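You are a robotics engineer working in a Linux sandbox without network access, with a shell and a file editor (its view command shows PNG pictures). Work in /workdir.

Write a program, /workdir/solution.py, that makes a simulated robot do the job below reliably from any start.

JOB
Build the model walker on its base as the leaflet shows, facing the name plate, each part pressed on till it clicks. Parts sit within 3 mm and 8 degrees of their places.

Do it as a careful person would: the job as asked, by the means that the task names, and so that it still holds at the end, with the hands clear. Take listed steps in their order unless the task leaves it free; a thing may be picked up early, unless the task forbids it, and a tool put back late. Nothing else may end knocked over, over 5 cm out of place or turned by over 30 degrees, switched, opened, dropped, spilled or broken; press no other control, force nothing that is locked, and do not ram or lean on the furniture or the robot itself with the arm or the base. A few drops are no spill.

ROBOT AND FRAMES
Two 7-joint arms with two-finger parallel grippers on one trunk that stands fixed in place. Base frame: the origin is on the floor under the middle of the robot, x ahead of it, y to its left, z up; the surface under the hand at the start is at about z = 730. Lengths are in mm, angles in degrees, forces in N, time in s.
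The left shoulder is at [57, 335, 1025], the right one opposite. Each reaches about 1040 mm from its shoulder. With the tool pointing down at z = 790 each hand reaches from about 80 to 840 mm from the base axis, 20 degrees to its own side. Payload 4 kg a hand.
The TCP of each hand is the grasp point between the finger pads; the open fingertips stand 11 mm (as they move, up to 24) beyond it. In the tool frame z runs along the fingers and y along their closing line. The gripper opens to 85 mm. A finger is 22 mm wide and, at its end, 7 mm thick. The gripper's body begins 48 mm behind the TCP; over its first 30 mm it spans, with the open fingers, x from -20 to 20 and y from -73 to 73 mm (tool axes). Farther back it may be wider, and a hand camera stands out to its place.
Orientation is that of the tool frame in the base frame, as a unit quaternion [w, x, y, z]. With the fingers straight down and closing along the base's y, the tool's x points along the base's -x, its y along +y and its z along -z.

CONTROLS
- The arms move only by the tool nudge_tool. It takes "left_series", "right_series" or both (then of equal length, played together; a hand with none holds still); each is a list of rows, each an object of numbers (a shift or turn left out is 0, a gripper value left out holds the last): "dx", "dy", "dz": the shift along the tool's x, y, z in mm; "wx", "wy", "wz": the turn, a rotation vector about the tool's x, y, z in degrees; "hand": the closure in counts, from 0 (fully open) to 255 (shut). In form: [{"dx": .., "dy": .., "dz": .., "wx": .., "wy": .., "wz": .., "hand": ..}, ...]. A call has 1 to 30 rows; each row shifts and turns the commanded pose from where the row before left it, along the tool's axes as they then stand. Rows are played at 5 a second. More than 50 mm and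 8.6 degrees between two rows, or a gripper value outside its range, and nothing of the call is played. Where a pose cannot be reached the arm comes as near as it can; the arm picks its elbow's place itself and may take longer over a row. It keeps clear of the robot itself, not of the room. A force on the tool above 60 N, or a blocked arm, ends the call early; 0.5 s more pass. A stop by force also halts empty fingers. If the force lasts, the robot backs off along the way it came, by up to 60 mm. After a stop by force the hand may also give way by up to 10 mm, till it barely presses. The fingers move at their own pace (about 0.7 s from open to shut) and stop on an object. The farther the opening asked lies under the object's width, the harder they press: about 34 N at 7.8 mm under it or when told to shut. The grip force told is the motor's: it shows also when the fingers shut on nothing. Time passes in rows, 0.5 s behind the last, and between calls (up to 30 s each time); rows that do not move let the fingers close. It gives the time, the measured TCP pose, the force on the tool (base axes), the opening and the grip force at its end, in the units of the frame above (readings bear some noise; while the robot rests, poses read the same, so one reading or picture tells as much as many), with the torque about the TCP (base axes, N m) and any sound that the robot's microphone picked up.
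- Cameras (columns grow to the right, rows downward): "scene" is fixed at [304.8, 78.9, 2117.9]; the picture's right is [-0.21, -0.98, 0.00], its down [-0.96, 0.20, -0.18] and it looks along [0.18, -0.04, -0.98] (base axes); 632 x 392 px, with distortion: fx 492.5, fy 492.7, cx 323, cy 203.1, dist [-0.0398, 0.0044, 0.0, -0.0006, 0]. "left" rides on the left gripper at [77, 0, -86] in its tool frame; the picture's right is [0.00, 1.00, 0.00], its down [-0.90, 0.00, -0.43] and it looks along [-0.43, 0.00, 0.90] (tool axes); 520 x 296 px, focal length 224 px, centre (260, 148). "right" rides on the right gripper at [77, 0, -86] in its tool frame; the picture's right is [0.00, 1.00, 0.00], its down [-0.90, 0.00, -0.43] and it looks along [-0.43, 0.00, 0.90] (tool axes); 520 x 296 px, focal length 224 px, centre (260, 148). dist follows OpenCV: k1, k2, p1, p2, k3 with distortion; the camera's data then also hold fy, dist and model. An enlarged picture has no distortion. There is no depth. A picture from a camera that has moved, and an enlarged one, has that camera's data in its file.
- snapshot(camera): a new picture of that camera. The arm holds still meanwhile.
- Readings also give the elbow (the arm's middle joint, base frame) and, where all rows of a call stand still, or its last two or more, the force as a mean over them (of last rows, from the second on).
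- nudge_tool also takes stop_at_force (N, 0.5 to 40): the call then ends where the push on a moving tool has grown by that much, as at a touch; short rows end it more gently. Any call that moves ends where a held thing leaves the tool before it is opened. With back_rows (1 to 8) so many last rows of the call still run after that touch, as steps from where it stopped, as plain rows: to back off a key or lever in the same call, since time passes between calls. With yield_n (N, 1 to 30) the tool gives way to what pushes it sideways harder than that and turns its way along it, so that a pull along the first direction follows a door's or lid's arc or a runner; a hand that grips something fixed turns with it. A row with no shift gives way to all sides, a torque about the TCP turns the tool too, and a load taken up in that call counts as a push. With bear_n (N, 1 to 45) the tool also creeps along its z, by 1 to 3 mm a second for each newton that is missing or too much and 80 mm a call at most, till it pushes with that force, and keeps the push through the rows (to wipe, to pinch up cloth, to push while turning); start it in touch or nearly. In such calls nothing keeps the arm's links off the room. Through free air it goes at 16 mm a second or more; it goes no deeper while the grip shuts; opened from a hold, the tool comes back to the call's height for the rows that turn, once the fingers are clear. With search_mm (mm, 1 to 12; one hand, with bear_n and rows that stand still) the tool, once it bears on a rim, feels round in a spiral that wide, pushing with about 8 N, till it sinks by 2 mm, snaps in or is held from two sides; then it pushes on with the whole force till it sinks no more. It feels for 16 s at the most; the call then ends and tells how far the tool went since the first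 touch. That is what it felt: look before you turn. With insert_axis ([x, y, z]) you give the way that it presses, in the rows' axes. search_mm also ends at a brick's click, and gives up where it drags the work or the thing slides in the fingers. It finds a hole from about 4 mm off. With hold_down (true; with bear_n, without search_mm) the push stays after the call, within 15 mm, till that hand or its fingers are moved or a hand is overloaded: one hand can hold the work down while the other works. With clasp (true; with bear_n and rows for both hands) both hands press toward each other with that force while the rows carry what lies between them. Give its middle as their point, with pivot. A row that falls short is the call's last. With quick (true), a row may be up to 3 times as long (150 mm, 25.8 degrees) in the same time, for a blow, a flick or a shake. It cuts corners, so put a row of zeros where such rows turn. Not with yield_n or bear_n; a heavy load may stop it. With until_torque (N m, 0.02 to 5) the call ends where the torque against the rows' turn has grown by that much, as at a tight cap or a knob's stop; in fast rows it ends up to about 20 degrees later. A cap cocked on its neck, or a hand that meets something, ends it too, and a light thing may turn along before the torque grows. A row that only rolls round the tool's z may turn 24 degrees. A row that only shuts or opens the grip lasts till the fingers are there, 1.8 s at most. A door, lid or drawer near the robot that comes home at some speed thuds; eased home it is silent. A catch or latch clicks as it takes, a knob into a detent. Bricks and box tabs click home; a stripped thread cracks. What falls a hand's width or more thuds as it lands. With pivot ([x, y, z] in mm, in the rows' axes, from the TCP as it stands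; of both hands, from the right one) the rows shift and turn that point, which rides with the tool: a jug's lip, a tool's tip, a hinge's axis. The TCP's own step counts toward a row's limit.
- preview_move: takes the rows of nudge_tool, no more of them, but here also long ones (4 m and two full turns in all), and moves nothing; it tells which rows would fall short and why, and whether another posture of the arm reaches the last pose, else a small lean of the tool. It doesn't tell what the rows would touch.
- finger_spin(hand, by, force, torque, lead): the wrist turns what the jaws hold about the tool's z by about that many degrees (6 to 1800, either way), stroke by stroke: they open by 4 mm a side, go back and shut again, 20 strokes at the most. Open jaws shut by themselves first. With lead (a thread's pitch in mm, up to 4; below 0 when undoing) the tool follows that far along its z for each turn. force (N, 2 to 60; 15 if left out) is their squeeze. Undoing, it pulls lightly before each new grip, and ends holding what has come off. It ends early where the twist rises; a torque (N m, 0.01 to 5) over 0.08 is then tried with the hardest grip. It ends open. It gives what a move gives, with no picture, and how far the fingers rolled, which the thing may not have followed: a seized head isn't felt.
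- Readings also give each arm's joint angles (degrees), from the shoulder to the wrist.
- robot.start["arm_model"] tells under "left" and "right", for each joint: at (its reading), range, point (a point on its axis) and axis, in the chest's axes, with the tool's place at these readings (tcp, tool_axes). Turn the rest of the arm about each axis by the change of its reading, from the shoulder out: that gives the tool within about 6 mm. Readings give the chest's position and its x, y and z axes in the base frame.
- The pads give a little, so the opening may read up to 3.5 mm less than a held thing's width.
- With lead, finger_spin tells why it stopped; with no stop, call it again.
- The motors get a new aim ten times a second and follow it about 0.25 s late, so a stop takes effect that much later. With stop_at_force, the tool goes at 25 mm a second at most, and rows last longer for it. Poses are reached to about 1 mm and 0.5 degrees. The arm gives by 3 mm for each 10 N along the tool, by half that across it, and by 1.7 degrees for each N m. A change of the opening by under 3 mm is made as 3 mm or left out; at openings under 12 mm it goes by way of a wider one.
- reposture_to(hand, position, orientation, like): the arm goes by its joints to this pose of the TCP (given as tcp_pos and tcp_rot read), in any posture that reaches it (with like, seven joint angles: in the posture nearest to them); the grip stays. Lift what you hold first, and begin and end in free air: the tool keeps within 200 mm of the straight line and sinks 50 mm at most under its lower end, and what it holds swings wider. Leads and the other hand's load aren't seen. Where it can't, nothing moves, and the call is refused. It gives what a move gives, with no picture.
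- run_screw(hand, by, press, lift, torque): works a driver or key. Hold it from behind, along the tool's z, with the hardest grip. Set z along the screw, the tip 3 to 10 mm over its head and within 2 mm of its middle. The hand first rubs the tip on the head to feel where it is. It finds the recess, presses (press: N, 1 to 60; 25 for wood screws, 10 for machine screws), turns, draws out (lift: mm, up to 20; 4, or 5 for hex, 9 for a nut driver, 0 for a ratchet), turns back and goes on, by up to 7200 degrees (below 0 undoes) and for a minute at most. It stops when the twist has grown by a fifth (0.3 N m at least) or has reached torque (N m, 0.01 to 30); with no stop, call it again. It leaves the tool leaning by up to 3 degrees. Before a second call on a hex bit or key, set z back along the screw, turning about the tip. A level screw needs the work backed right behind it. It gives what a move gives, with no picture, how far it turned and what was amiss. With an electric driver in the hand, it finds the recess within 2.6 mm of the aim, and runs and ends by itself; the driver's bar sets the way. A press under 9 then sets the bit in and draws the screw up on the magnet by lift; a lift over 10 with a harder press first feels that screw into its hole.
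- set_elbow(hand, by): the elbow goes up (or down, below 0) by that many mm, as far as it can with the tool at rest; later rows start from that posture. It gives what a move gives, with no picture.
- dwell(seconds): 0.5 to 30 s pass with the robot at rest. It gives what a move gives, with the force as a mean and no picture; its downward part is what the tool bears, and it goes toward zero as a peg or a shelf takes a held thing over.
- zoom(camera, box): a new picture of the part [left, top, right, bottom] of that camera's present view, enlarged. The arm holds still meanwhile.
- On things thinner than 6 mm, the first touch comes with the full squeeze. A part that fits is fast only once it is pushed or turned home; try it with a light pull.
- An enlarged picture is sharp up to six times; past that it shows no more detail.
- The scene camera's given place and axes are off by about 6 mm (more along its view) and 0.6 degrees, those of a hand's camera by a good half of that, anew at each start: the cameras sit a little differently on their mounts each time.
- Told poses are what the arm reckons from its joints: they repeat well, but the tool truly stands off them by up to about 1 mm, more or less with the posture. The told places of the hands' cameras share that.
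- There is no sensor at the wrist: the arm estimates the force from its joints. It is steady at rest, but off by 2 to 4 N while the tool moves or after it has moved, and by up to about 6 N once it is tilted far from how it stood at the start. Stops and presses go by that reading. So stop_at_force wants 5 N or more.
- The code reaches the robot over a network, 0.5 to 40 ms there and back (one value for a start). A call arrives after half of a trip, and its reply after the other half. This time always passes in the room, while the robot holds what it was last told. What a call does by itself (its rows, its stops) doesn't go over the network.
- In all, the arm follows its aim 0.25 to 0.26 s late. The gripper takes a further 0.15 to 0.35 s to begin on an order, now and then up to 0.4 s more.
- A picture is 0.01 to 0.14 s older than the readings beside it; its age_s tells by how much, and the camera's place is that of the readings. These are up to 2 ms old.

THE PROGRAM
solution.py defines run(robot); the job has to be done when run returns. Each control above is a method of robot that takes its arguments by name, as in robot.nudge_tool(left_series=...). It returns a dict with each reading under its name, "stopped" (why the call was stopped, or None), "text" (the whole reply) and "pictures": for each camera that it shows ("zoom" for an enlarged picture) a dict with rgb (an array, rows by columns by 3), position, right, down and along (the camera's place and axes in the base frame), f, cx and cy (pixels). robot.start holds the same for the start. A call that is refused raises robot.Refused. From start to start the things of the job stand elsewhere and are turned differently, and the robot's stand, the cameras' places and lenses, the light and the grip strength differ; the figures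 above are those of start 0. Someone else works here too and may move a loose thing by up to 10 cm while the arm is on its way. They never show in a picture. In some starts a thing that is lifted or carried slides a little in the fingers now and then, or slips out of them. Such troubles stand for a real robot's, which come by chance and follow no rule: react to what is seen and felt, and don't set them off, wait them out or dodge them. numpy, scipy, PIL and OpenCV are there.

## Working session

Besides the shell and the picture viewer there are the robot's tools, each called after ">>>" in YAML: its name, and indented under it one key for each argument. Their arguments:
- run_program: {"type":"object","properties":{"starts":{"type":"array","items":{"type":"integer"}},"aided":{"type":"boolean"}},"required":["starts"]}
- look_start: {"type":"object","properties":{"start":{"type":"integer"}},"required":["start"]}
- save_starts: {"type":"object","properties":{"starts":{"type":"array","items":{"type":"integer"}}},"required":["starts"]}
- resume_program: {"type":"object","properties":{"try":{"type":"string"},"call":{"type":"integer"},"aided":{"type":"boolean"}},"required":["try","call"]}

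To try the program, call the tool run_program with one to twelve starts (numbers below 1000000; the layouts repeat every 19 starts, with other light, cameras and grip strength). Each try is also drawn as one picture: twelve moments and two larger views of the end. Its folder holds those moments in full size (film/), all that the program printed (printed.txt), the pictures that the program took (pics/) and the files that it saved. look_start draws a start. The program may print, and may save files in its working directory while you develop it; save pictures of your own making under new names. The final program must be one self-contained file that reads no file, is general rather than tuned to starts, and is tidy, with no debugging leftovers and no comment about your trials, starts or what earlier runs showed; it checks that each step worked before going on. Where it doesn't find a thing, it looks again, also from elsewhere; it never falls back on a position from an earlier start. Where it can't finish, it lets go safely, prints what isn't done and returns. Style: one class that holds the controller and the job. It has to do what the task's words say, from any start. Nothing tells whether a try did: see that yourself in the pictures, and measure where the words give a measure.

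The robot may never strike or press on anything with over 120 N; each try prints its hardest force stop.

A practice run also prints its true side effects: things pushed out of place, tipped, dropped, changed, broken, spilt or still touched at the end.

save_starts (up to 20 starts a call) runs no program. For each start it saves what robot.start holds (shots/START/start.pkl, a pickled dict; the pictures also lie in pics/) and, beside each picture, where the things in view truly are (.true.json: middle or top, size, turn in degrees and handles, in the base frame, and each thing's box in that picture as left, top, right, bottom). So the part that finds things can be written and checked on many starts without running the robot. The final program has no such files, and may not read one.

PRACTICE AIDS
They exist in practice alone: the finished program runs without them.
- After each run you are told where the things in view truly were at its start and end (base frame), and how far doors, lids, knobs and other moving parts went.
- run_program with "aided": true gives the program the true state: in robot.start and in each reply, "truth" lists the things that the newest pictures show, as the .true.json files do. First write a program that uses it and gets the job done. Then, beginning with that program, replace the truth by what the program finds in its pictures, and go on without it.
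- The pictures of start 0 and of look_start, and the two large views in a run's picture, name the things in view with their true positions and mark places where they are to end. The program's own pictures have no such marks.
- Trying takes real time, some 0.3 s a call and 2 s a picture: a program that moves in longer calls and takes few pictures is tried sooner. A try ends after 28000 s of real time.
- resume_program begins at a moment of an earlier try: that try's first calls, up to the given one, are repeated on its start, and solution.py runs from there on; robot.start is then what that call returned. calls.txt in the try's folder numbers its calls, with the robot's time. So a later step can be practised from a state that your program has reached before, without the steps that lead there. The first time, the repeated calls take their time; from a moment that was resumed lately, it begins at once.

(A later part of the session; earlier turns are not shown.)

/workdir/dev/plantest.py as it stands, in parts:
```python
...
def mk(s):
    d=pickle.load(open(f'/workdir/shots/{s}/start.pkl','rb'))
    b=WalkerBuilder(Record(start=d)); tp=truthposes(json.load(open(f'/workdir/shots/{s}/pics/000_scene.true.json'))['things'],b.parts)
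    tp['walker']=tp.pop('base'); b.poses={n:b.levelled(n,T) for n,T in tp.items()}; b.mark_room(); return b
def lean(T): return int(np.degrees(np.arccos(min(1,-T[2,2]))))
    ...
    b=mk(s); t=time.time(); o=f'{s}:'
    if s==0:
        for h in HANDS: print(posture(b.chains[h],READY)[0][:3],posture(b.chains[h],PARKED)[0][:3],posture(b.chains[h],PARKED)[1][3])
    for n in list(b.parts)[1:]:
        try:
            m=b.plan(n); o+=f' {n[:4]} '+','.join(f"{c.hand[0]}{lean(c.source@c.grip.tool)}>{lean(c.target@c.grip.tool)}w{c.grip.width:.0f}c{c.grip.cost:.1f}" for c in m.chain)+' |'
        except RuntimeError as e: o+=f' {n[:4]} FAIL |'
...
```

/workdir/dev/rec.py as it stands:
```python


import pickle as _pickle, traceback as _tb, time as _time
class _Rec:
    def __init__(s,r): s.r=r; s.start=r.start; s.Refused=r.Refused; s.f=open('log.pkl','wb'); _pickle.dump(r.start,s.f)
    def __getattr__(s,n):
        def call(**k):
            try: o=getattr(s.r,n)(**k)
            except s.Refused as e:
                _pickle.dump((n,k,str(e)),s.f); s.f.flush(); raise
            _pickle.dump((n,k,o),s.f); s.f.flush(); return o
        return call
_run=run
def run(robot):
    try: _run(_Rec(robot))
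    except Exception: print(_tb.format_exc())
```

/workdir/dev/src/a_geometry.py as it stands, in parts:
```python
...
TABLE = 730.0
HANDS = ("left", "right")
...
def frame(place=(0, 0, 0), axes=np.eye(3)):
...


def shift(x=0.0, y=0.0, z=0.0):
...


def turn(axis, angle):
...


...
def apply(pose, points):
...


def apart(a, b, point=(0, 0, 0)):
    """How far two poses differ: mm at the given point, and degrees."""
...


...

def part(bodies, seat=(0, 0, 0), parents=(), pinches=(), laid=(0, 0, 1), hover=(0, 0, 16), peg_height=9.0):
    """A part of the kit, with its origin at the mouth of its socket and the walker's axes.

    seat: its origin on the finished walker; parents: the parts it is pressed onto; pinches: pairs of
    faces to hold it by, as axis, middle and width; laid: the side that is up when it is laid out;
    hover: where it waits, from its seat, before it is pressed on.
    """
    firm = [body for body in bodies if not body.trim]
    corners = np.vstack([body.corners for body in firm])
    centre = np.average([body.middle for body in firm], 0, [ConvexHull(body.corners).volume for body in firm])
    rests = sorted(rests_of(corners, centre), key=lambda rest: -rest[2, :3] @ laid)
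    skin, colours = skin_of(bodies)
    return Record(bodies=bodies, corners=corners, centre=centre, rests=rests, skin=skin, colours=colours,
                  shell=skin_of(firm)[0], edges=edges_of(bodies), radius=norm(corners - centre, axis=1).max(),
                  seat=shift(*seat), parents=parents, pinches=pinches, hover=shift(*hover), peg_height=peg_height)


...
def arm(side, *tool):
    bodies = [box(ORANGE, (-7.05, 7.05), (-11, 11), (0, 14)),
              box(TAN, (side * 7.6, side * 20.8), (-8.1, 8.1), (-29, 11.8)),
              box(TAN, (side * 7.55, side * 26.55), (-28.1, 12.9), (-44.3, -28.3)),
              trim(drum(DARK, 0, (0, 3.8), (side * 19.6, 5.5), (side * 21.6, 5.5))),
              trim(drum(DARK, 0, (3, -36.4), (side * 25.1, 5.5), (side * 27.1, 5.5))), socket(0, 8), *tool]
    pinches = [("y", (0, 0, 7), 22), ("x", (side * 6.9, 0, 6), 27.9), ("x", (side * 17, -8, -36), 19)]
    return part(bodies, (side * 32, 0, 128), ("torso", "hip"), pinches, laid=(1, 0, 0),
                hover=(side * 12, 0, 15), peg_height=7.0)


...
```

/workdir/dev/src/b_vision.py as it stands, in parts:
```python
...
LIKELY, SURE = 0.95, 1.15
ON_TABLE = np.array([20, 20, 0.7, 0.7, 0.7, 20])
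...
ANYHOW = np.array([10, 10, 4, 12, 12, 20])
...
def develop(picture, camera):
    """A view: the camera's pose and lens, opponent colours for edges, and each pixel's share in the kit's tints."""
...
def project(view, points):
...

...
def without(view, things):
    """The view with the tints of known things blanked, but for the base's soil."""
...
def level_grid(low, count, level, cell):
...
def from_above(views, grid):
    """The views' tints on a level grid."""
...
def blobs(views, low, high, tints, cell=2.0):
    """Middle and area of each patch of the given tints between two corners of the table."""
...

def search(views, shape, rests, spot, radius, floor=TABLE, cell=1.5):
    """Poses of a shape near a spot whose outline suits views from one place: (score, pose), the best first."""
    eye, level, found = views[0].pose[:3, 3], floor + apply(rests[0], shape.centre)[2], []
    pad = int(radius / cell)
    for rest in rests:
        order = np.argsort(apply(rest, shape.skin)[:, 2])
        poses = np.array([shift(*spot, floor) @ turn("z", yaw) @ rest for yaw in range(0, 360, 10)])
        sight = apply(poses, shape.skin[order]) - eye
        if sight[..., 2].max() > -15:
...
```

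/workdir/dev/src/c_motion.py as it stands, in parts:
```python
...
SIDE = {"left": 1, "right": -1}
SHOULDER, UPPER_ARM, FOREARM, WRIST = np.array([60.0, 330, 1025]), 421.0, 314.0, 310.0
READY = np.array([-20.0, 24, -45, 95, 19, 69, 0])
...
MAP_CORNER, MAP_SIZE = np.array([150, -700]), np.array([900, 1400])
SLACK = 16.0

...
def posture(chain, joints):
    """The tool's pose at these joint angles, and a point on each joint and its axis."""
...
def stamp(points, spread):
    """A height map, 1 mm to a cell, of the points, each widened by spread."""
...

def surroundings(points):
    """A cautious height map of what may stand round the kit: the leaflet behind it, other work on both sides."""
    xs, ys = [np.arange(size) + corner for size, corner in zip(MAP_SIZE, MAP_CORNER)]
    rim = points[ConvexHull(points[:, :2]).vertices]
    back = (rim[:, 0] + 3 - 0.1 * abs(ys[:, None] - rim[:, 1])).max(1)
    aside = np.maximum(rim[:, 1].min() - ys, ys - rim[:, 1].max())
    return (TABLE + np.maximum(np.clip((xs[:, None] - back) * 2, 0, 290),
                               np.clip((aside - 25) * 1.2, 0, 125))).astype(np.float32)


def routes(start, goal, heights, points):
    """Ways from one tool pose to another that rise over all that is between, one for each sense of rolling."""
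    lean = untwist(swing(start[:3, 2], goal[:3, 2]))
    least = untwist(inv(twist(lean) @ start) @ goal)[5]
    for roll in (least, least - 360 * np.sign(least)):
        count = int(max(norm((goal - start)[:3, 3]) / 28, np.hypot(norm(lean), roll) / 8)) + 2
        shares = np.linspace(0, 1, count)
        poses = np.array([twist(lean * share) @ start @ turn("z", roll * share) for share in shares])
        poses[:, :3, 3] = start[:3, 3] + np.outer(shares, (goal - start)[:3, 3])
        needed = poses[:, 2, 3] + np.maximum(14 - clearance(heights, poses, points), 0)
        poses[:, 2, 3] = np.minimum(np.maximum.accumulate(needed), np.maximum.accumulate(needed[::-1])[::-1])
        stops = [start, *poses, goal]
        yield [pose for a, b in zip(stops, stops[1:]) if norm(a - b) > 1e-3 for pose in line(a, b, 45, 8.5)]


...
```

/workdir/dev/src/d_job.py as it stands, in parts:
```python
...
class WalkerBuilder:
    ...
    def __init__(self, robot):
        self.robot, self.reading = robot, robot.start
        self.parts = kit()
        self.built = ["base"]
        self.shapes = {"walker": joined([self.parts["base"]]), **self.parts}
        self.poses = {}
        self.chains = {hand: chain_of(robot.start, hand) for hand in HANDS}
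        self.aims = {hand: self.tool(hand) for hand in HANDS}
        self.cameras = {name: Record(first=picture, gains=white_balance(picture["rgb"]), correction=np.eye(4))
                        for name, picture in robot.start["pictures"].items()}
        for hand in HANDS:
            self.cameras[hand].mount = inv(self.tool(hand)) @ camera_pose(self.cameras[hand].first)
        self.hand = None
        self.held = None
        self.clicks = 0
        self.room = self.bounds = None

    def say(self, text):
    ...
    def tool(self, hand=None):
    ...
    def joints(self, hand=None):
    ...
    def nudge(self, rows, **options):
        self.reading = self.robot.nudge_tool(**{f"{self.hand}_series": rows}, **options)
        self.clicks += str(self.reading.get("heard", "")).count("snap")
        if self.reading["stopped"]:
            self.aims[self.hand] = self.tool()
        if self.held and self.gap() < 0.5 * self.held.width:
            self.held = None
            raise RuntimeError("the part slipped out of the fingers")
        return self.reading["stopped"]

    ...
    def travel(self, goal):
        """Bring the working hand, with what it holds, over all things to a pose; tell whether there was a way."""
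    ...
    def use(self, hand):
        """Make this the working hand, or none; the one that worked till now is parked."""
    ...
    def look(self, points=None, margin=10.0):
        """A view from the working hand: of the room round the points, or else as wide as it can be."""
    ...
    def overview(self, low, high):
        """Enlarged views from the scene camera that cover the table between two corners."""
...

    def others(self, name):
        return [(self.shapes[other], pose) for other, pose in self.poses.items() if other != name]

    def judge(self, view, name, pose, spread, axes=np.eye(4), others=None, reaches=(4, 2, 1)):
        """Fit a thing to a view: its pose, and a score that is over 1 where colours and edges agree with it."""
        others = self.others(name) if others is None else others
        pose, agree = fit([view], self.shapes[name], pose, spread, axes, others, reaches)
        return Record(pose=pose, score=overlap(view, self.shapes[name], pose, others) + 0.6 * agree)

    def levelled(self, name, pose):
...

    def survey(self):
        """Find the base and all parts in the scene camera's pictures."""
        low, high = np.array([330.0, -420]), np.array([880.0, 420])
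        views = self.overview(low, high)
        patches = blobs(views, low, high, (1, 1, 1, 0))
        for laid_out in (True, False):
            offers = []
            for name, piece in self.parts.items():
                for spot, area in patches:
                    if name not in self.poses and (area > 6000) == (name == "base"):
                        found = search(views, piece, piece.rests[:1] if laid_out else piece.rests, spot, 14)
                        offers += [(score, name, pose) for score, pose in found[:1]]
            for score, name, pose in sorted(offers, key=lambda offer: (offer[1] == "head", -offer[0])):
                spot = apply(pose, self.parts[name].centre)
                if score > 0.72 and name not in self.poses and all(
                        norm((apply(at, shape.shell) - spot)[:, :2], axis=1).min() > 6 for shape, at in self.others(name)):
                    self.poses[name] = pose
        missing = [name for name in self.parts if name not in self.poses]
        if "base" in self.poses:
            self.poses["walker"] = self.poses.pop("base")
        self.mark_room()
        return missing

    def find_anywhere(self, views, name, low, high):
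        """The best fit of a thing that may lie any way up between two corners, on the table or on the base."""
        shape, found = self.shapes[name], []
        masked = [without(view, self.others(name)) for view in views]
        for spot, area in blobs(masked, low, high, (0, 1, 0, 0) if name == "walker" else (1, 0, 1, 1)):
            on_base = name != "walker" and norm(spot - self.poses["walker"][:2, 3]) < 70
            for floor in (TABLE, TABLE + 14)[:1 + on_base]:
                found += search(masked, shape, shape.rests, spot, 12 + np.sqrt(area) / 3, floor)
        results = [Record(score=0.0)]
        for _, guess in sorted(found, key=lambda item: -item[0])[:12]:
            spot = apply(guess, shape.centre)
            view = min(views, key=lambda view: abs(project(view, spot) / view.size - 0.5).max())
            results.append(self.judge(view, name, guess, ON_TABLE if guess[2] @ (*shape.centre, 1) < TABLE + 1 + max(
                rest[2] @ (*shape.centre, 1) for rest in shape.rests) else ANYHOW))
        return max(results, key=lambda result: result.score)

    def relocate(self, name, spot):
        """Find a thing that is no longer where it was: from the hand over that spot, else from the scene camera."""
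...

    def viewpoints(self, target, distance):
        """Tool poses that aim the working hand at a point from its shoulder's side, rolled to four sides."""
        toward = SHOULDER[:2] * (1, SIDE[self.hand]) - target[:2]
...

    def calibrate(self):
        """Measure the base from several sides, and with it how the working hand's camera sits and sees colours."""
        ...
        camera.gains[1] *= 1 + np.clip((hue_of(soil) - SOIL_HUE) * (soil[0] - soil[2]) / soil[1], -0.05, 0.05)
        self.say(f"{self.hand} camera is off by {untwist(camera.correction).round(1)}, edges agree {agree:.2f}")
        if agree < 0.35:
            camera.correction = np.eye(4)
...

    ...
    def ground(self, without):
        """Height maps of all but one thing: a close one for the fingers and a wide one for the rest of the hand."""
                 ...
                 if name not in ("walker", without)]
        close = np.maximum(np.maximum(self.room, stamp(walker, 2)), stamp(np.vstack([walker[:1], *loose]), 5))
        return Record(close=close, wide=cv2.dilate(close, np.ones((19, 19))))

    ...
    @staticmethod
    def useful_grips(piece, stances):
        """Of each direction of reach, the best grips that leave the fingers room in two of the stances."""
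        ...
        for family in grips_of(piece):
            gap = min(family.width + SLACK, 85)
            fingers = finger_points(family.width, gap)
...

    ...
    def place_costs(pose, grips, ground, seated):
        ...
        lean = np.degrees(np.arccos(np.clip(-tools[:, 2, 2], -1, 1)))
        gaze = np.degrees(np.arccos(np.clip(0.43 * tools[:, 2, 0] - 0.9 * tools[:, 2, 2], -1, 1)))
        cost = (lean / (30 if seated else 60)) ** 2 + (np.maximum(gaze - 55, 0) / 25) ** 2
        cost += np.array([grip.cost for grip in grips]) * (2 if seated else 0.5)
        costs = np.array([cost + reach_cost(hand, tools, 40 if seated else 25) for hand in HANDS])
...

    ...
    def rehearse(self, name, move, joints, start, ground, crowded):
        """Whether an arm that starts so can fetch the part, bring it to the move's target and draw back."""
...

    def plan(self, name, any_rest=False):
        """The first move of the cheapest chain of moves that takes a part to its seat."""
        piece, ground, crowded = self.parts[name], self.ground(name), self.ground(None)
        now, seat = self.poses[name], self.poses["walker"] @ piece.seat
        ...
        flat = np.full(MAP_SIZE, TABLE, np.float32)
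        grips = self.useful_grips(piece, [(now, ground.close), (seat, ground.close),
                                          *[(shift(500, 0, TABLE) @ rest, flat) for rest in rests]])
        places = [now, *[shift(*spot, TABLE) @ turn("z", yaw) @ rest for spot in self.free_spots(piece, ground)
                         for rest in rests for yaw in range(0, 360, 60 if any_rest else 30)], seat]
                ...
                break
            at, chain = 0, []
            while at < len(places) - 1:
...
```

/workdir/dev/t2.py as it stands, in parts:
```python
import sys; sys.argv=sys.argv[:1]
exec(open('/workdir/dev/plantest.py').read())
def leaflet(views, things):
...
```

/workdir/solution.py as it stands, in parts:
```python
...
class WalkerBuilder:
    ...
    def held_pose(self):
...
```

View /workdir/dev/o.png

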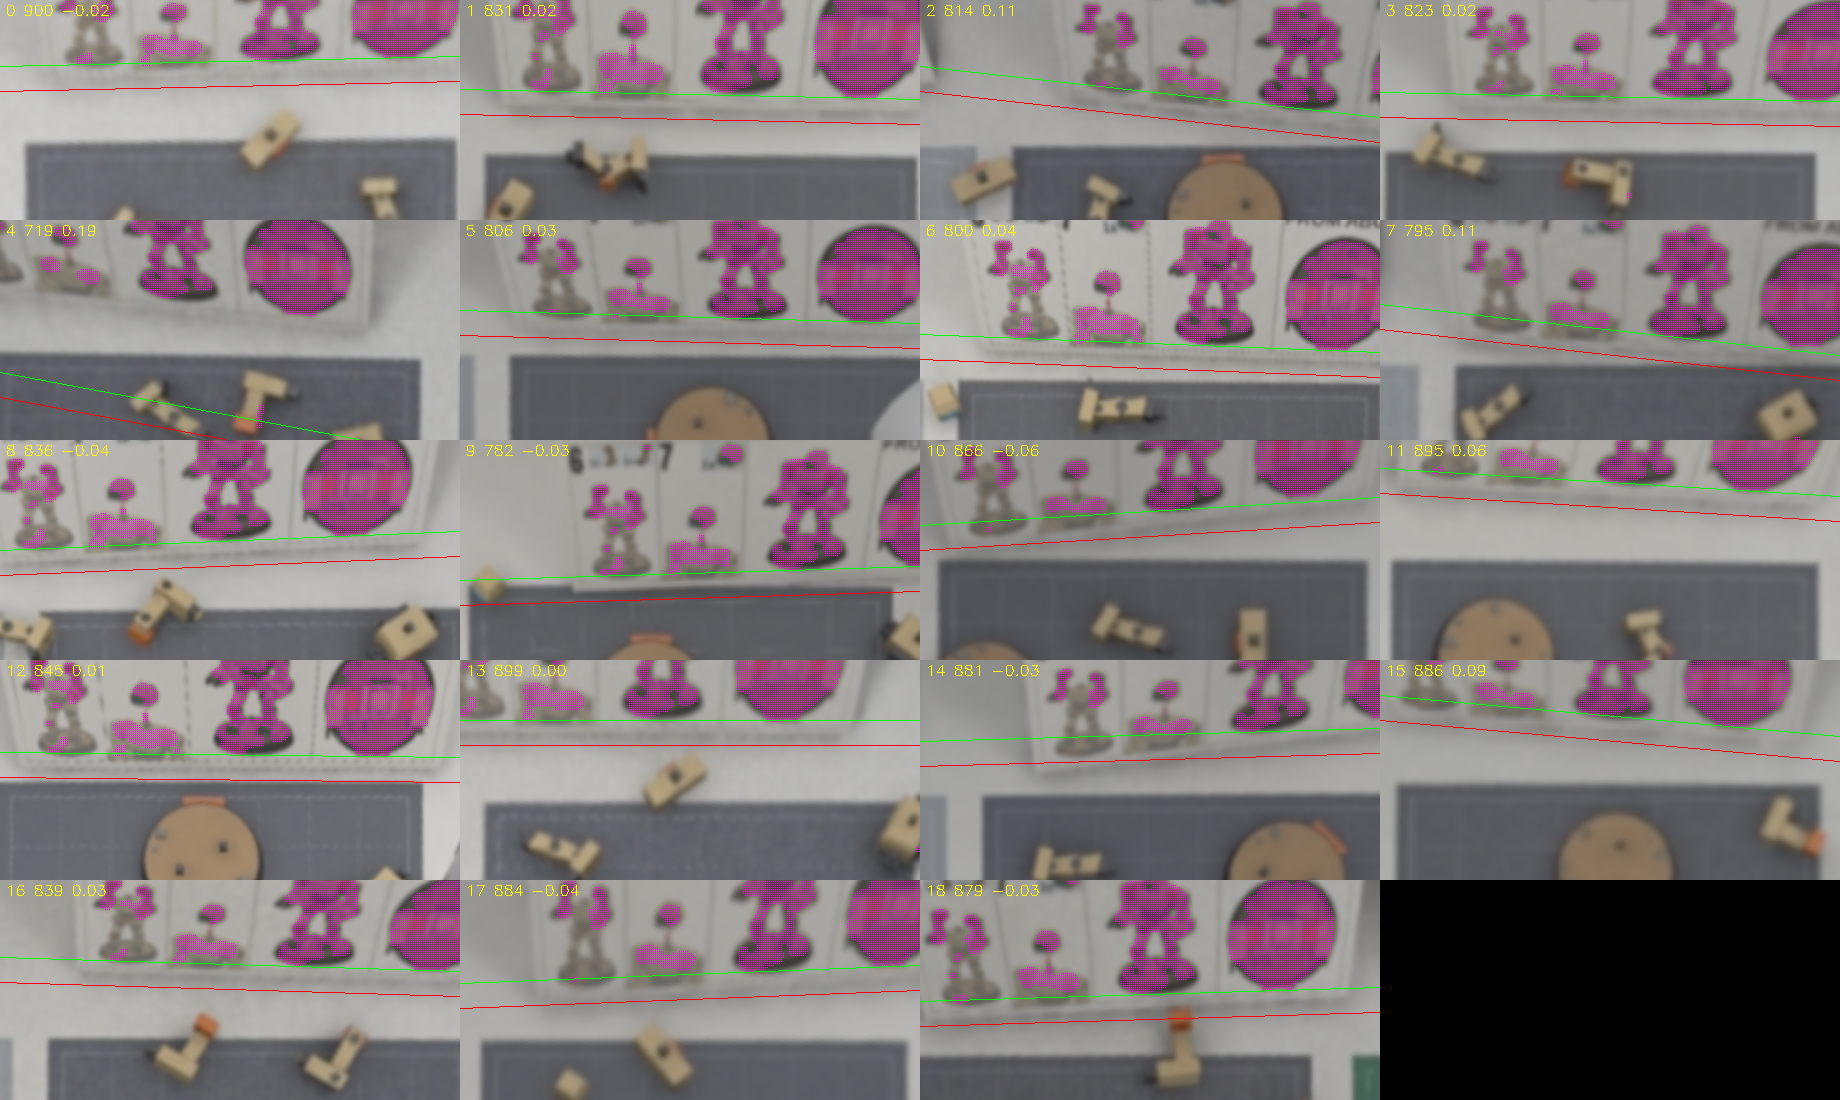

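```bash
cd /workdir/dev; cp -r src src_v1; python3 - <<'E'
import re
def sub(f,a,b,cnt=1):
    s=open(f).read(); assert a in s,(f,a); open(f,'w').write(s.replace(a,b,cnt))
def cut(f,a,b,new):
    s=open(f).read(); i=s.index(a); j=s.index(b,i) if b else len(s); open(f,'w').write(s[:i]+new+s[j:])
A,B,C,D=['src/'+x for x in('a_geometry.py','b_vision.py','c_motion.py','d_job.py')]
sub(A,'''def part(bodies, seat=(0, 0, 0), parents=(), pinches=(), laid=(0, 0, 1), hover=(0, 0, 16), peg_height=9.0):''',
'''def part(bodies, seat=(0, 0, 0), parents=(), pinches=(), laid=(0, 0, 1), hover=(0, 0, 16), peg_height=9.0, most=28.0):''')
sub(A,'''before it is pressed on.
''','''before it is pressed on; most: the hardest push that the
    joints under it bear.
''')
sub(A,'''hover=shift(*hover), peg_height=peg_height)''','''hover=shift(*hover), peg_height=peg_height,
                  most=most, crown=corners[corners[:, 2] > corners[:, 2].max() - 0.5].mean(0))''')
sub(A,'peg_height=7.0)','peg_height=7.0, most=18.0)')
sub(B,'''def search(views,''','''def leaflet_foot(views, things):
    """Where the leaflet stands behind the things, by the lower edge of its pictures: y span, x midway, and slope."""
    points = np.vstack([apply(pose, shape.corners)[:, :2] for shape, pose in things])
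    grid = level_grid((points.min(0) + points.max(0)) / 2 + (120, -230), (130, 230), TABLE, 2.0)
    printed = from_above(views, grid) @ (1, 1, 1, 0) > 0.3
    for shape, pose in things:
        outline = project(views[0], apply(pose, shape.corners)).astype(np.float32)
        middle, radius = cv2.minEnclosingCircle(outline)
        printed &= norm(project(views[0], grid) - middle, axis=2) > 1.25 * radius
    xs, ys = grid[cv2.morphologyEx(printed.astype(np.uint8), cv2.MORPH_OPEN, np.ones((3, 3))) > 0][:, :2].T
    if len(xs) < 500:
        return None
    span = np.array([ys.min(), ys.max()])
    x, slope = max((np.percentile(xs - slope * (ys - span.mean()), 0.3), slope) for slope in np.arange(-0.2, 0.2, 0.01))
    return Record(span=span, x=x - 20, slope=slope)


def search(views,''')
cut(C,'def surroundings(','def routes(','''def surroundings(points, leaflet, spare):
    """A height map of what may stand round the kit: leaflets behind it and other work on both sides.

    Where nothing is known, things are taken to begin that spare distance from the kit's outermost points.
    """
    xs, ys = [np.arange(size) + corner for size, corner in zip(MAP_SIZE, MAP_CORNER)]
    rim = points[ConvexHull(points[:, :2]).vertices]
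    beside = abs(ys[:, None] - rim[:, 1])
    back = (rim[:, 0] + spare - 0.1 * beside).max(1)
    if leaflet:
        foot = np.maximum(leaflet.x + leaflet.slope * (ys - leaflet.span.mean()), (rim[:, 0] + 5 - beside / 2).max(1))
        back = np.where(abs(ys - leaflet.span.mean()) < np.ptp(leaflet.span) / 2 + 70, foot, back)
    aside = np.maximum(rim[:, 1].min() - ys, ys - rim[:, 1].max()) - spare
    return (TABLE + np.maximum(np.clip((xs[:, None] - back) * 2, 0, 290),
                               np.clip((aside - 20) * 1.2, 0, 125))).astype(np.float32)


''')
sub(D,'self.room = self.bounds = None','''self.pops = 0
        self.last_seen = {}
        self.bad_grips = []
        self.leaflet = self.rooms = self.bounds = None
        self.bold = False''')
sub(D,'''        self.clicks += str(self.reading.get("heard", "")).count("snap")
''','''        self.clicks += "snap" in self.reading.get("heard", "")
        self.pops += "pop" in self.reading.get("heard", "")
        if self.reading.get("heard", "snap") != "snap": self.say(f"heard {self.reading['heard']!r}")  #DEV
''')
sub(D,'''            self.held = None
            raise RuntimeError("the part slipped out of the fingers")''','''            name, self.held = self.held.name, None
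            self.lose(name, self.tool()[:3, 3])
            raise RuntimeError(f"the {name} slipped out of the fingers")''')
sub(D,'''    def others(self, name):
        return [(self.shapes[other], pose) for other, pose in self.poses.items() if other != name]
''','''    def others(self, name):
        """Shape and pose of every known thing but one."""
        poses = {**self.poses, self.held.name: self.held_pose()} if self.held else self.poses
        return [(self.shapes[other], pose) for other, pose in poses.items() if other != name]

    def lose(self, name, spot):
        self.poses.pop(name, None)
        self.last_seen[name] = spot
''')
cut(D,'    def survey(self):','    def viewpoints(','''    def survey(self):
        """Find the base, the parts and the leaflet in the scene camera's pictures."""
        low, high = np.array([330.0, -420]), np.array([880.0, 420])
        views = self.overview(low, high + (100, 0))
        patches = blobs(views, low, high, (1, 1, 1, 0))
        self.poses = {}
        for laid_out in (True, False):
            offers = []
            for name, piece in self.parts.items():
                for spot, area in patches:
                    if name not in self.poses and (area > 6000) == (name == "base"):
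                        found = search(views, piece, piece.rests[:1] if laid_out else piece.rests, spot, 14)
                        offers += [(score, name, pose) for score, pose in found[:1] if score > 0.72]
            for _, name, pose in sorted(offers, key=lambda offer: (offer[1] == "head", -offer[0])):
                spot = apply(pose, self.parts[name].centre)
                gaps = [norm((apply(at, shape.shell) - spot)[:, :2], axis=1).min() for shape, at in self.others(name)]
                if name not in self.poses and min(gaps, default=np.inf) > 6:
                    self.poses[name] = pose
        if "base" not in self.poses:
            raise RuntimeError("the base is not to be seen")
        self.poses["walker"] = self.poses.pop("base")
        self.mark_room(views)
        return views

    def mark_room(self, views):
        """Map what stands round the kit, once cautiously and once boldly."""
        points = np.vstack([apply(pose, shape.corners) for shape, pose in self.others(None)])
        leaflet = leaflet_foot(views, self.others(None))
        self.say(f"leaflet {leaflet}")  #DEV
        self.rooms = [surroundings(points, leaflet, spare) for spare in (5, 50)]
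        self.bounds = points.min(0)[:2], points.max(0)[:2]

    def find_anywhere(self, views, name, low, high):
        """The best fit of a thing that may lie any way up between two corners, on the table or on the base."""
        shape, found = self.shapes[name], []
        masked = [without(view, self.others(name)) for view in views]
        for spot, area in blobs(masked, low, high, (0, 1, 0, 0) if name == "walker" else (1, 0, 1, 1)):
            places = [(TABLE, ON_TABLE)]
            if name != "walker" and norm(spot - self.poses["walker"][:2, 3]) < 85:
                places += [(TABLE + 7, ANYHOW), (TABLE + 14, ANYHOW)]
            for floor, spread in places:
                found += [(score, guess, spread)
                          for score, guess in search(masked, shape, shape.rests, spot, 12 + np.sqrt(area) / 3, floor)]
        results = [Record(score=0.0)]
        for _, guess, spread in sorted(found, key=lambda item: -item[0])[:16]:
            spot = apply(guess, shape.centre)
            view = min(views, key=lambda view: abs(project(view, spot) / view.size - 0.5).max())
            results.append(self.judge(view, name, guess, spread))
        return max(results, key=lambda result: result.score)

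    def relocate(self, name, spot):
        """Find a thing that is no longer where it was: from the hand over that spot, else from the scene camera."""
        self.say(f"looking for the {name}")
        best, spot = Record(score=0.0), np.r_[spot[:2], TABLE]
        for goal in self.viewpoints(spot, 170):
            if best.score < SURE and self.travel(goal):
                self.robot.dwell(seconds=1)
                result = self.find_anywhere([self.look(spot[None], 130)], name, spot[:2] - 170, spot[:2] + 170)
                best = max(best, result, key=lambda result: result.score)
                self.say(f"  from the hand: {result.score:.2f}")  #DEV
        if best.score < LIKELY:
            hand = self.hand
            self.use(None)
            self.use(hand)
            low, high = self.bounds[0] - 130, self.bounds[1] + 130
            result = self.find_anywhere(self.overview(low, high), name, low, high)
            best = max(best, result, key=lambda result: result.score)
            self.say(f"  from the scene: {result.score:.2f}")  #DEV
        if best.score < 0.7:
            raise RuntimeError(f"the {name} is nowhere to be seen")
        self.poses[name] = best.pose
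        self.say(f"  the {name} is at {apply(best.pose, self.shapes[name].centre).round()} up {best.pose[2, :3].round(2)}")  #DEV

''')
cut(D,'    def viewpoints(','    def calibrate(','''    def viewpoints(self, target, distance, lean=None):
        """Tool poses that aim the working hand at a point from its shoulder's side, rolled to four sides."""
        toward = SHOULDER[:2] * (1, SIDE[self.hand]) - target[:2]
        lean = np.clip((norm(toward) - 480) / 9, 0, 32) if lean is None else lean
        heading = np.degrees(np.arctan2(toward[1], toward[0]))
        return [frame(target) @ turn("z", heading) @ turn("y", lean - 180) @ shift(z=-distance) @ turn("z", roll)
                for roll in (180, 90, 0, -90)]

''')
sub(D,'''edges agree {agree:.2f}")
''','''edges agree {agree:.2f}")  #DEV
''')
sub(D,'''        close = np.maximum(np.maximum(self.room, stamp(walker, 2)), stamp(np.vstack([walker[:1], *loose]), 5))
''','''        close = np.max([self.rooms[self.bold], stamp(walker, 2),
                        stamp(np.vstack([walker[:1], *loose]), 2 if self.bold else 5)], 0)
''')
sub(D,'''    def useful_grips(piece, stances):''','''    def useful_grips(piece, stances, slack):''')
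sub(D,'min(family.width + SLACK, 85)','min(family.width + slack, 85)')
sub(D,'''        gaze = np.degrees(np.arccos(np.clip(0.43 * tools[:, 2, 0] - 0.9 * tools[:, 2, 2], -1, 1)))
        cost = (lean / (30 if seated else 60)) ** 2 + (np.maximum(gaze - 55, 0) / 25) ** 2
''','''        gaze = np.degrees(np.arccos(np.clip(-tools[:, 2, :3] @ LINE_OF_SIGHT, -1, 1)))
        cost = (lean / 30) ** 2 + (gaze / 42) ** 4 if seated else (lean / 60) ** 2 + (gaze / 75) ** 4
''')
sub(C,'SLACK = 16.0','LINE_OF_SIGHT = np.array([-0.62, 0, 0.785])\nSLACK = 16.0')
sub(D,'''    def plan(self, name, any_rest=False):
        """The first move of the cheapest chain of moves that takes a part to its seat."""
''','''    def plan(self, name):
        """The next move for a part, with as wide margins as allow one."""
        for self.bold, any_rest in ((False, False), (False, True), (True, False), (True, True)):
            moves = self.cheapest_moves(name, any_rest)
            if moves:
                moves[0].chain = moves  #DEV
                return moves[0]
        raise RuntimeError(f"there is no way to bring the {name} to its seat")

    def cheapest_moves(self, name, any_rest):
        """The cheapest chain of moves that takes a part to its seat, or None. Between moves it rests on the table."""
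''')
sub(D,'''        grips = self.useful_grips(piece, [(now, ground.close), (seat, ground.close),
                                          *[(shift(500, 0, TABLE) @ rest, flat) for rest in rests]])
''','''        stances = [(now, ground.close), (seat, ground.close), *[(shift(500, 0, TABLE) @ rest, flat) for rest in rests]]
        grips = self.useful_grips(piece, stances, SLACK / 2 if self.bold else SLACK)
        for grip in grips:
            grip.cost += sum(1.5 for other, tool in self.bad_grips if other == name and apart(tool, grip.tool)[1] < 8)
''')
cut(D,'''            at, chain = 0, []''',None,'''            at, moves = 0, []
            while at < len(places) - 1:
                to = (edges[at] + remaining).argmin()
                arm_number, grip_number = np.unravel_index(totals[at, to].argmin(), totals.shape[2:])
                key = at, to, arm_number, grip_number
                move = Record(hand=HANDS[arm_number], grip=grips[grip_number], source=places[at], target=places[to],
                              seated=places[to] is seat, afresh=False)
                if key not in tried:
                    move.afresh = at > 0 or not self.rehearse(name, move, self.joints(move.hand),
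                                                              self.aims[move.hand], ground, crowded)
                    tried[key] = move
                    if move.afresh and not self.rehearse(name, move, READY, posture(self.chains[move.hand], READY)[0],
                                                         ground, crowded):
                        totals[key] = np.inf
                        totals[at, :, arm_number, grip_number] += 0.5
                        totals[:, to, arm_number, grip_number] += 0.5
                        break
                moves.append(tried[key])
                at = to
            else:
                return moves
        return None

''')
sub(D,'self.leaflet = self.rooms','self.rooms')
sub('plantest.py','b.mark_room(); return b','''v=develop(d['pictures']['scene'],b.cameras['scene'])
    f=search([v],b.shapes['walker'],[np.eye(4)],b.poses['walker'][:2,3],30)[0][1]; v.pose=shift(*(b.poses['walker']-f)[:2,3])@v.pose
    b.mark_room([v]); return b''')
sub('plantest.py',"o+=f' {n[:4]} '","o+=f' {n[:4]}{\"!\"*b.bold} '")
cut('plantest.py','    if s==0:','    for n in list','')
E
cat > mk.sh <<'E'
#!/bin/sh
cd /workdir/dev
if [ "$1" = final ]; then cat src/[a-z]_*.py | grep -v '#DEV$' > ../solution.py; else cat src/[a-z]_*.py rec.py > ../solution.py; fi
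python3 -m py_compile ../solution.py; rm -rf ../__pycache__; wc -l ../solution.py
E
(OMP_NUM_THREADS=1 timeout 560 python3 plantest.py 0 1 2 3 4 5 6 7 8 9 > p1.txt 2>&1 &  OMP_NUM_THREADS=1 timeout 560 python3 plantest.py 10 11 12 13 14 15 16 17 18 > p2.txt 2>&1; wait); cat p1.txt p2.txt | sed 's/np.float64//g; s/namespace//; s/\(\.[0-9][0-9]\)[0-9]*/\1/g'
```

```text
   0.0 s  leaflet (span=array([-195.31,  200.69]), x=(880.12), slope=(-0.01))
0: bent l33>59w18c0.7,l15>15w17c0.2 | stra l33>59w18c0.7,l15>15w18c0.3 | hip l29>29w28c0.3 | tors l15>15w43c0.2 | claw l38>59w22c0.2,l15>15w22c0.6 | lamp l11>59w22c0.3 | head r15>15w26c0.2 | 14
   0.0 s  leaflet (span=array([-249.04,  154.96]), x=(810.79), slope=(0.02))
1: bent l18>18w18c0.7,l48>45w18c0.8 | stra l33>59w18c0.5 | hip l15>15w62c0.2 | tors r14>15w43c0.2 | claw l38>59w22c0.2,l15>15w22c0.6 | lamp l11>59w22c0.3 | head l15>15w26c0.2 | 12
   0.0 s  leaflet (span=array([-85.04, 212.96]), x=(793.65), slope=(0.11))
2: bent r33>59w18c0.7,l15>15w17c0.2 | stra l33>59w18c0.5 | hip l15>15w62c0.2 | tors l15>15w43c0.2 | claw l8>8w22c0.2,l38>59w22c0.2,l15>15w22c0.6 | lamp l26>45w22c0.5 | head l15>15w26c0.2 | 15
   0.0 s  leaflet (span=array([-271.04,   94.96]), x=(803.81), slope=(0.03))
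3: bent l48>45w18c0.8,l15>15w17c0.2 | stra r33>59w18c0.5,r15>15w18c0.3 | hip l15>15w28c0.3 | tors r15>15w43c0.2 | claw r38>59w22c0.2,l15>15w22c0.6 | lamp l41>30w22c0.6 | head r15>15w26c0.2 | 12
   0.0 s  leaflet (span=array([-26.73, 321.27]), x=(807.30), slope=(0.15))
4: bent l33>59w18c0.7,l15>15w17c0.2 | stra l33>59w18c2.7,l15>15w18c0.3 | hip r15>15w62c0.2 | tors l15>15w43c0.2 | claw l38>59w22c0.2,l15>15w22c0.6 | lamp l26>45w22c0.5 | head l15>15w26c0.2 | 15
   0.0 s  leaflet (span=array([-225.71,  170.29]), x=(785.56), slope=(0.03))
5: bent r3>3w18c0.5,l48>45w18c0.8 | stra l3>3w18c0.4,l33>59w18c0.5 | hip l15>14w62c0.2 | tors r15>14w43c0.2 | claw r38>59w22c0.2,r15>14w22c0.6 | lamp r26>45w22c0.4 | head l15>14w26c0.2 | 11
   0.0 s  leaflet (span=array([-139.69,  246.31]), x=(779.96), slope=(0.04))
6: bent r48>45w18c0.8 | stra r33>59w18c0.5 | hip l15>15w62c0.2 | tors r15>15w43c0.2 | claw r38>59w22c0.2,l15>15w22c0.6 | lamp l11>59w22c0.3,l14>15w22c0.6 | head l15>15w26c0.2 | 13
   0.0 s  leaflet (span=array([-201.14,  166.86]), x=(775.94), slope=(0.10))
7: bent r3>3w18c0.5,l33>59w18c0.7,l14>15w17c0.2 | stra l11>11w18c0.6,r33>59w18c0.5 | hip l15>15w62c0.2 | tors r15>15w43c0.2 | claw r6>6w22c0.2,r38>59w22c0.2,l14>15w22c0.6 | lamp r26>45w22c0.4 | head r15>15w26c0.2 | 17
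   0.0 s  leaflet (span=array([-183.71,  220.29]), x=(815.89), slope=(-0.03))
8: bent r48>45w18c0.8 | stra l11>11w18c0.6,r33>59w18c0.5,l15>15w17c0.2 | hip l15>15w28c0.3 | tors r15>15w76c0.3 | claw r8>8w22c0.2,r38>59w22c0.2,l15>15w22c0.6 | lamp l11>59w22c0.3,l15>15w22c0.6 | head l15>15w26c0.2 | 14
   0.0 s  leaflet (span=array([-267.43,   62.57]), x=(761.69), slope=(-0.02))
9: bent l33>59w18c1.3,r15>15w17c0.2 | stra r33>59w18c0.5,r15>15w18c0.3 | hip l15>15w62c0.2 | tors r15>15w43c0.2 | claw l38>59w22c0.2,l15>15w22c0.6 | lamp l3>3w22c0.3,l26>45w22c0.5 | head l15>15w26c0.5,l15>15w26c0.2 | 15
   0.0 s  leaflet (span=array([-187.31,  210.69]), x=(845.60), slope=(-0.05))
10: bent r3>3w18c0.5,r48>45w18c0.8 | stra r48>45w18c0.6,l15>15w18c0.3 | hip r29>29w28c0.3 | tors r29>29w43c0.2 | claw l38>59w22c0.2,l15>15w22c0.6 | lamp r26>45w22c0.4 | head l15>15w26c0.2 | 13
   0.0 s  leaflet (span=array([-293.1,   96.9]), x=(874.88), slope=(0.06))
11: bent r33>59w18c0.7,r15>15w17c0.2 | stra r11>11w18c0.6,r33>59w18c0.5,r15>15w17c0.2 | hip l15>15w62c0.2 | tors r15>15w76c0.3 | claw r8>8w22c0.2,r38>59w22c0.2,l15>15w22c0.6 | lamp l11>59w22c0.3,l29>29w22c0.8 | head r14>15w26c0.2 | 15
   0.0 s  leaflet (span=array([-154.15,  247.85]), x=(824.78), slope=(0.01))
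12: bent l48>45w18c0.8 | stra l33>59w18c0.5 | hip l15>15w62c0.2 | tors r29>29w43c0.2 | claw l38>59w22c0.2,r29>29w22c0.6 | lamp l11>59w22c0.3 | head l15>15w26c0.2 | 13
   0.0 s  leaflet (span=array([-124.44,  255.56]), x=(880.06), slope=(0.01))
13: bent l48>45w18c0.8 | stra l11>11w18c0.6,l33>59w18c0.5,l15>15w18c0.3 | hip l30>29w28c0.3 | tors r15>15w76c0.3 | claw r38>59w22c0.2,l15>15w22c0.6 | lamp l26>45w22c0.4 | head l15>15w26c0.2 | 14
   0.0 s  leaflet (span=array([-111.51,  212.49]), x=(860.50), slope=(-0.02))
14: bent! l33>59w18c1.6,l15>15w17c0.2 | stra r48>45w18c0.6,l15>15w17c0.3 | hip l15>15w62c0.2 | tors l15>15w76c0.3 | claw l8>8w22c0.2,l38>59w22c0.2,r15>15w22c0.6 | lamp l11>59w22c0.3,r29>29w22c0.8 | head l15>15w26c0.2 | 17
   0.0 s  leaflet (span=array([-111.9,  282.1]), x=(865.56), slope=(0.09))
15: bent l33>59w18c0.7,l15>15w17c0.2 | stra r33>59w18c0.5,l15>15w18c0.3 | hip l15>15w28c0.3 | tors r29>29w76c0.3 | claw r38>59w22c0.2,l15>15w22c0.7 | lamp l11>59w22c0.3,l15>15w22c0.6 | head l15>15w28c0.4 | 16
   0.0 s  leaflet (span=array([-229.05,  128.95]), x=(819.17), slope=(0.03))
16: bent l33>59w18c0.7,l14>15w17c0.2 | stra r48>45w18c0.6,l14>15w17c0.2 | hip r15>15w62c0.2 | tors r15>15w43c0.2 | claw l21>21w22c0.2,l38>59w22c0.3,l14>15w22c0.6 | lamp r18>18w22c0.3,r26>45w22c0.4 | head r15>15w26c0.2 | 16
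   0.0 s  leaflet (span=array([-255.53,  106.47]), x=(863.67), slope=(-0.03))
17: bent l3>3w18c0.5,r33>59w18c0.7,r15>15w17c0.2 | stra l33>59w18c0.5,r14>15w18c0.3 | hip r15>15w28c0.3 | tors r15>15w43c0.2 | claw l38>59w22c0.2,r14>15w22c0.6 | lamp r11>59w22c0.3 | head l15>15w28c0.4 | 13
   0.0 s  leaflet (span=array([-265.51,  136.49]), x=(859.31), slope=(-0.02))
18: bent r33>59w18c0.7,r15>15w17c0.2 | stra r33>59w18c0.5,l15>15w17c0.2 | hip r15>15w28c0.3 | tors r15>15w43c0.2 | claw r21>21w22c0.2,r38>59w22c0.2,r15>15w22c0.6 | lamp l11>59w22c0.3,r15>15w22c0.6 | head l15>15w26c0.2 | 15
```

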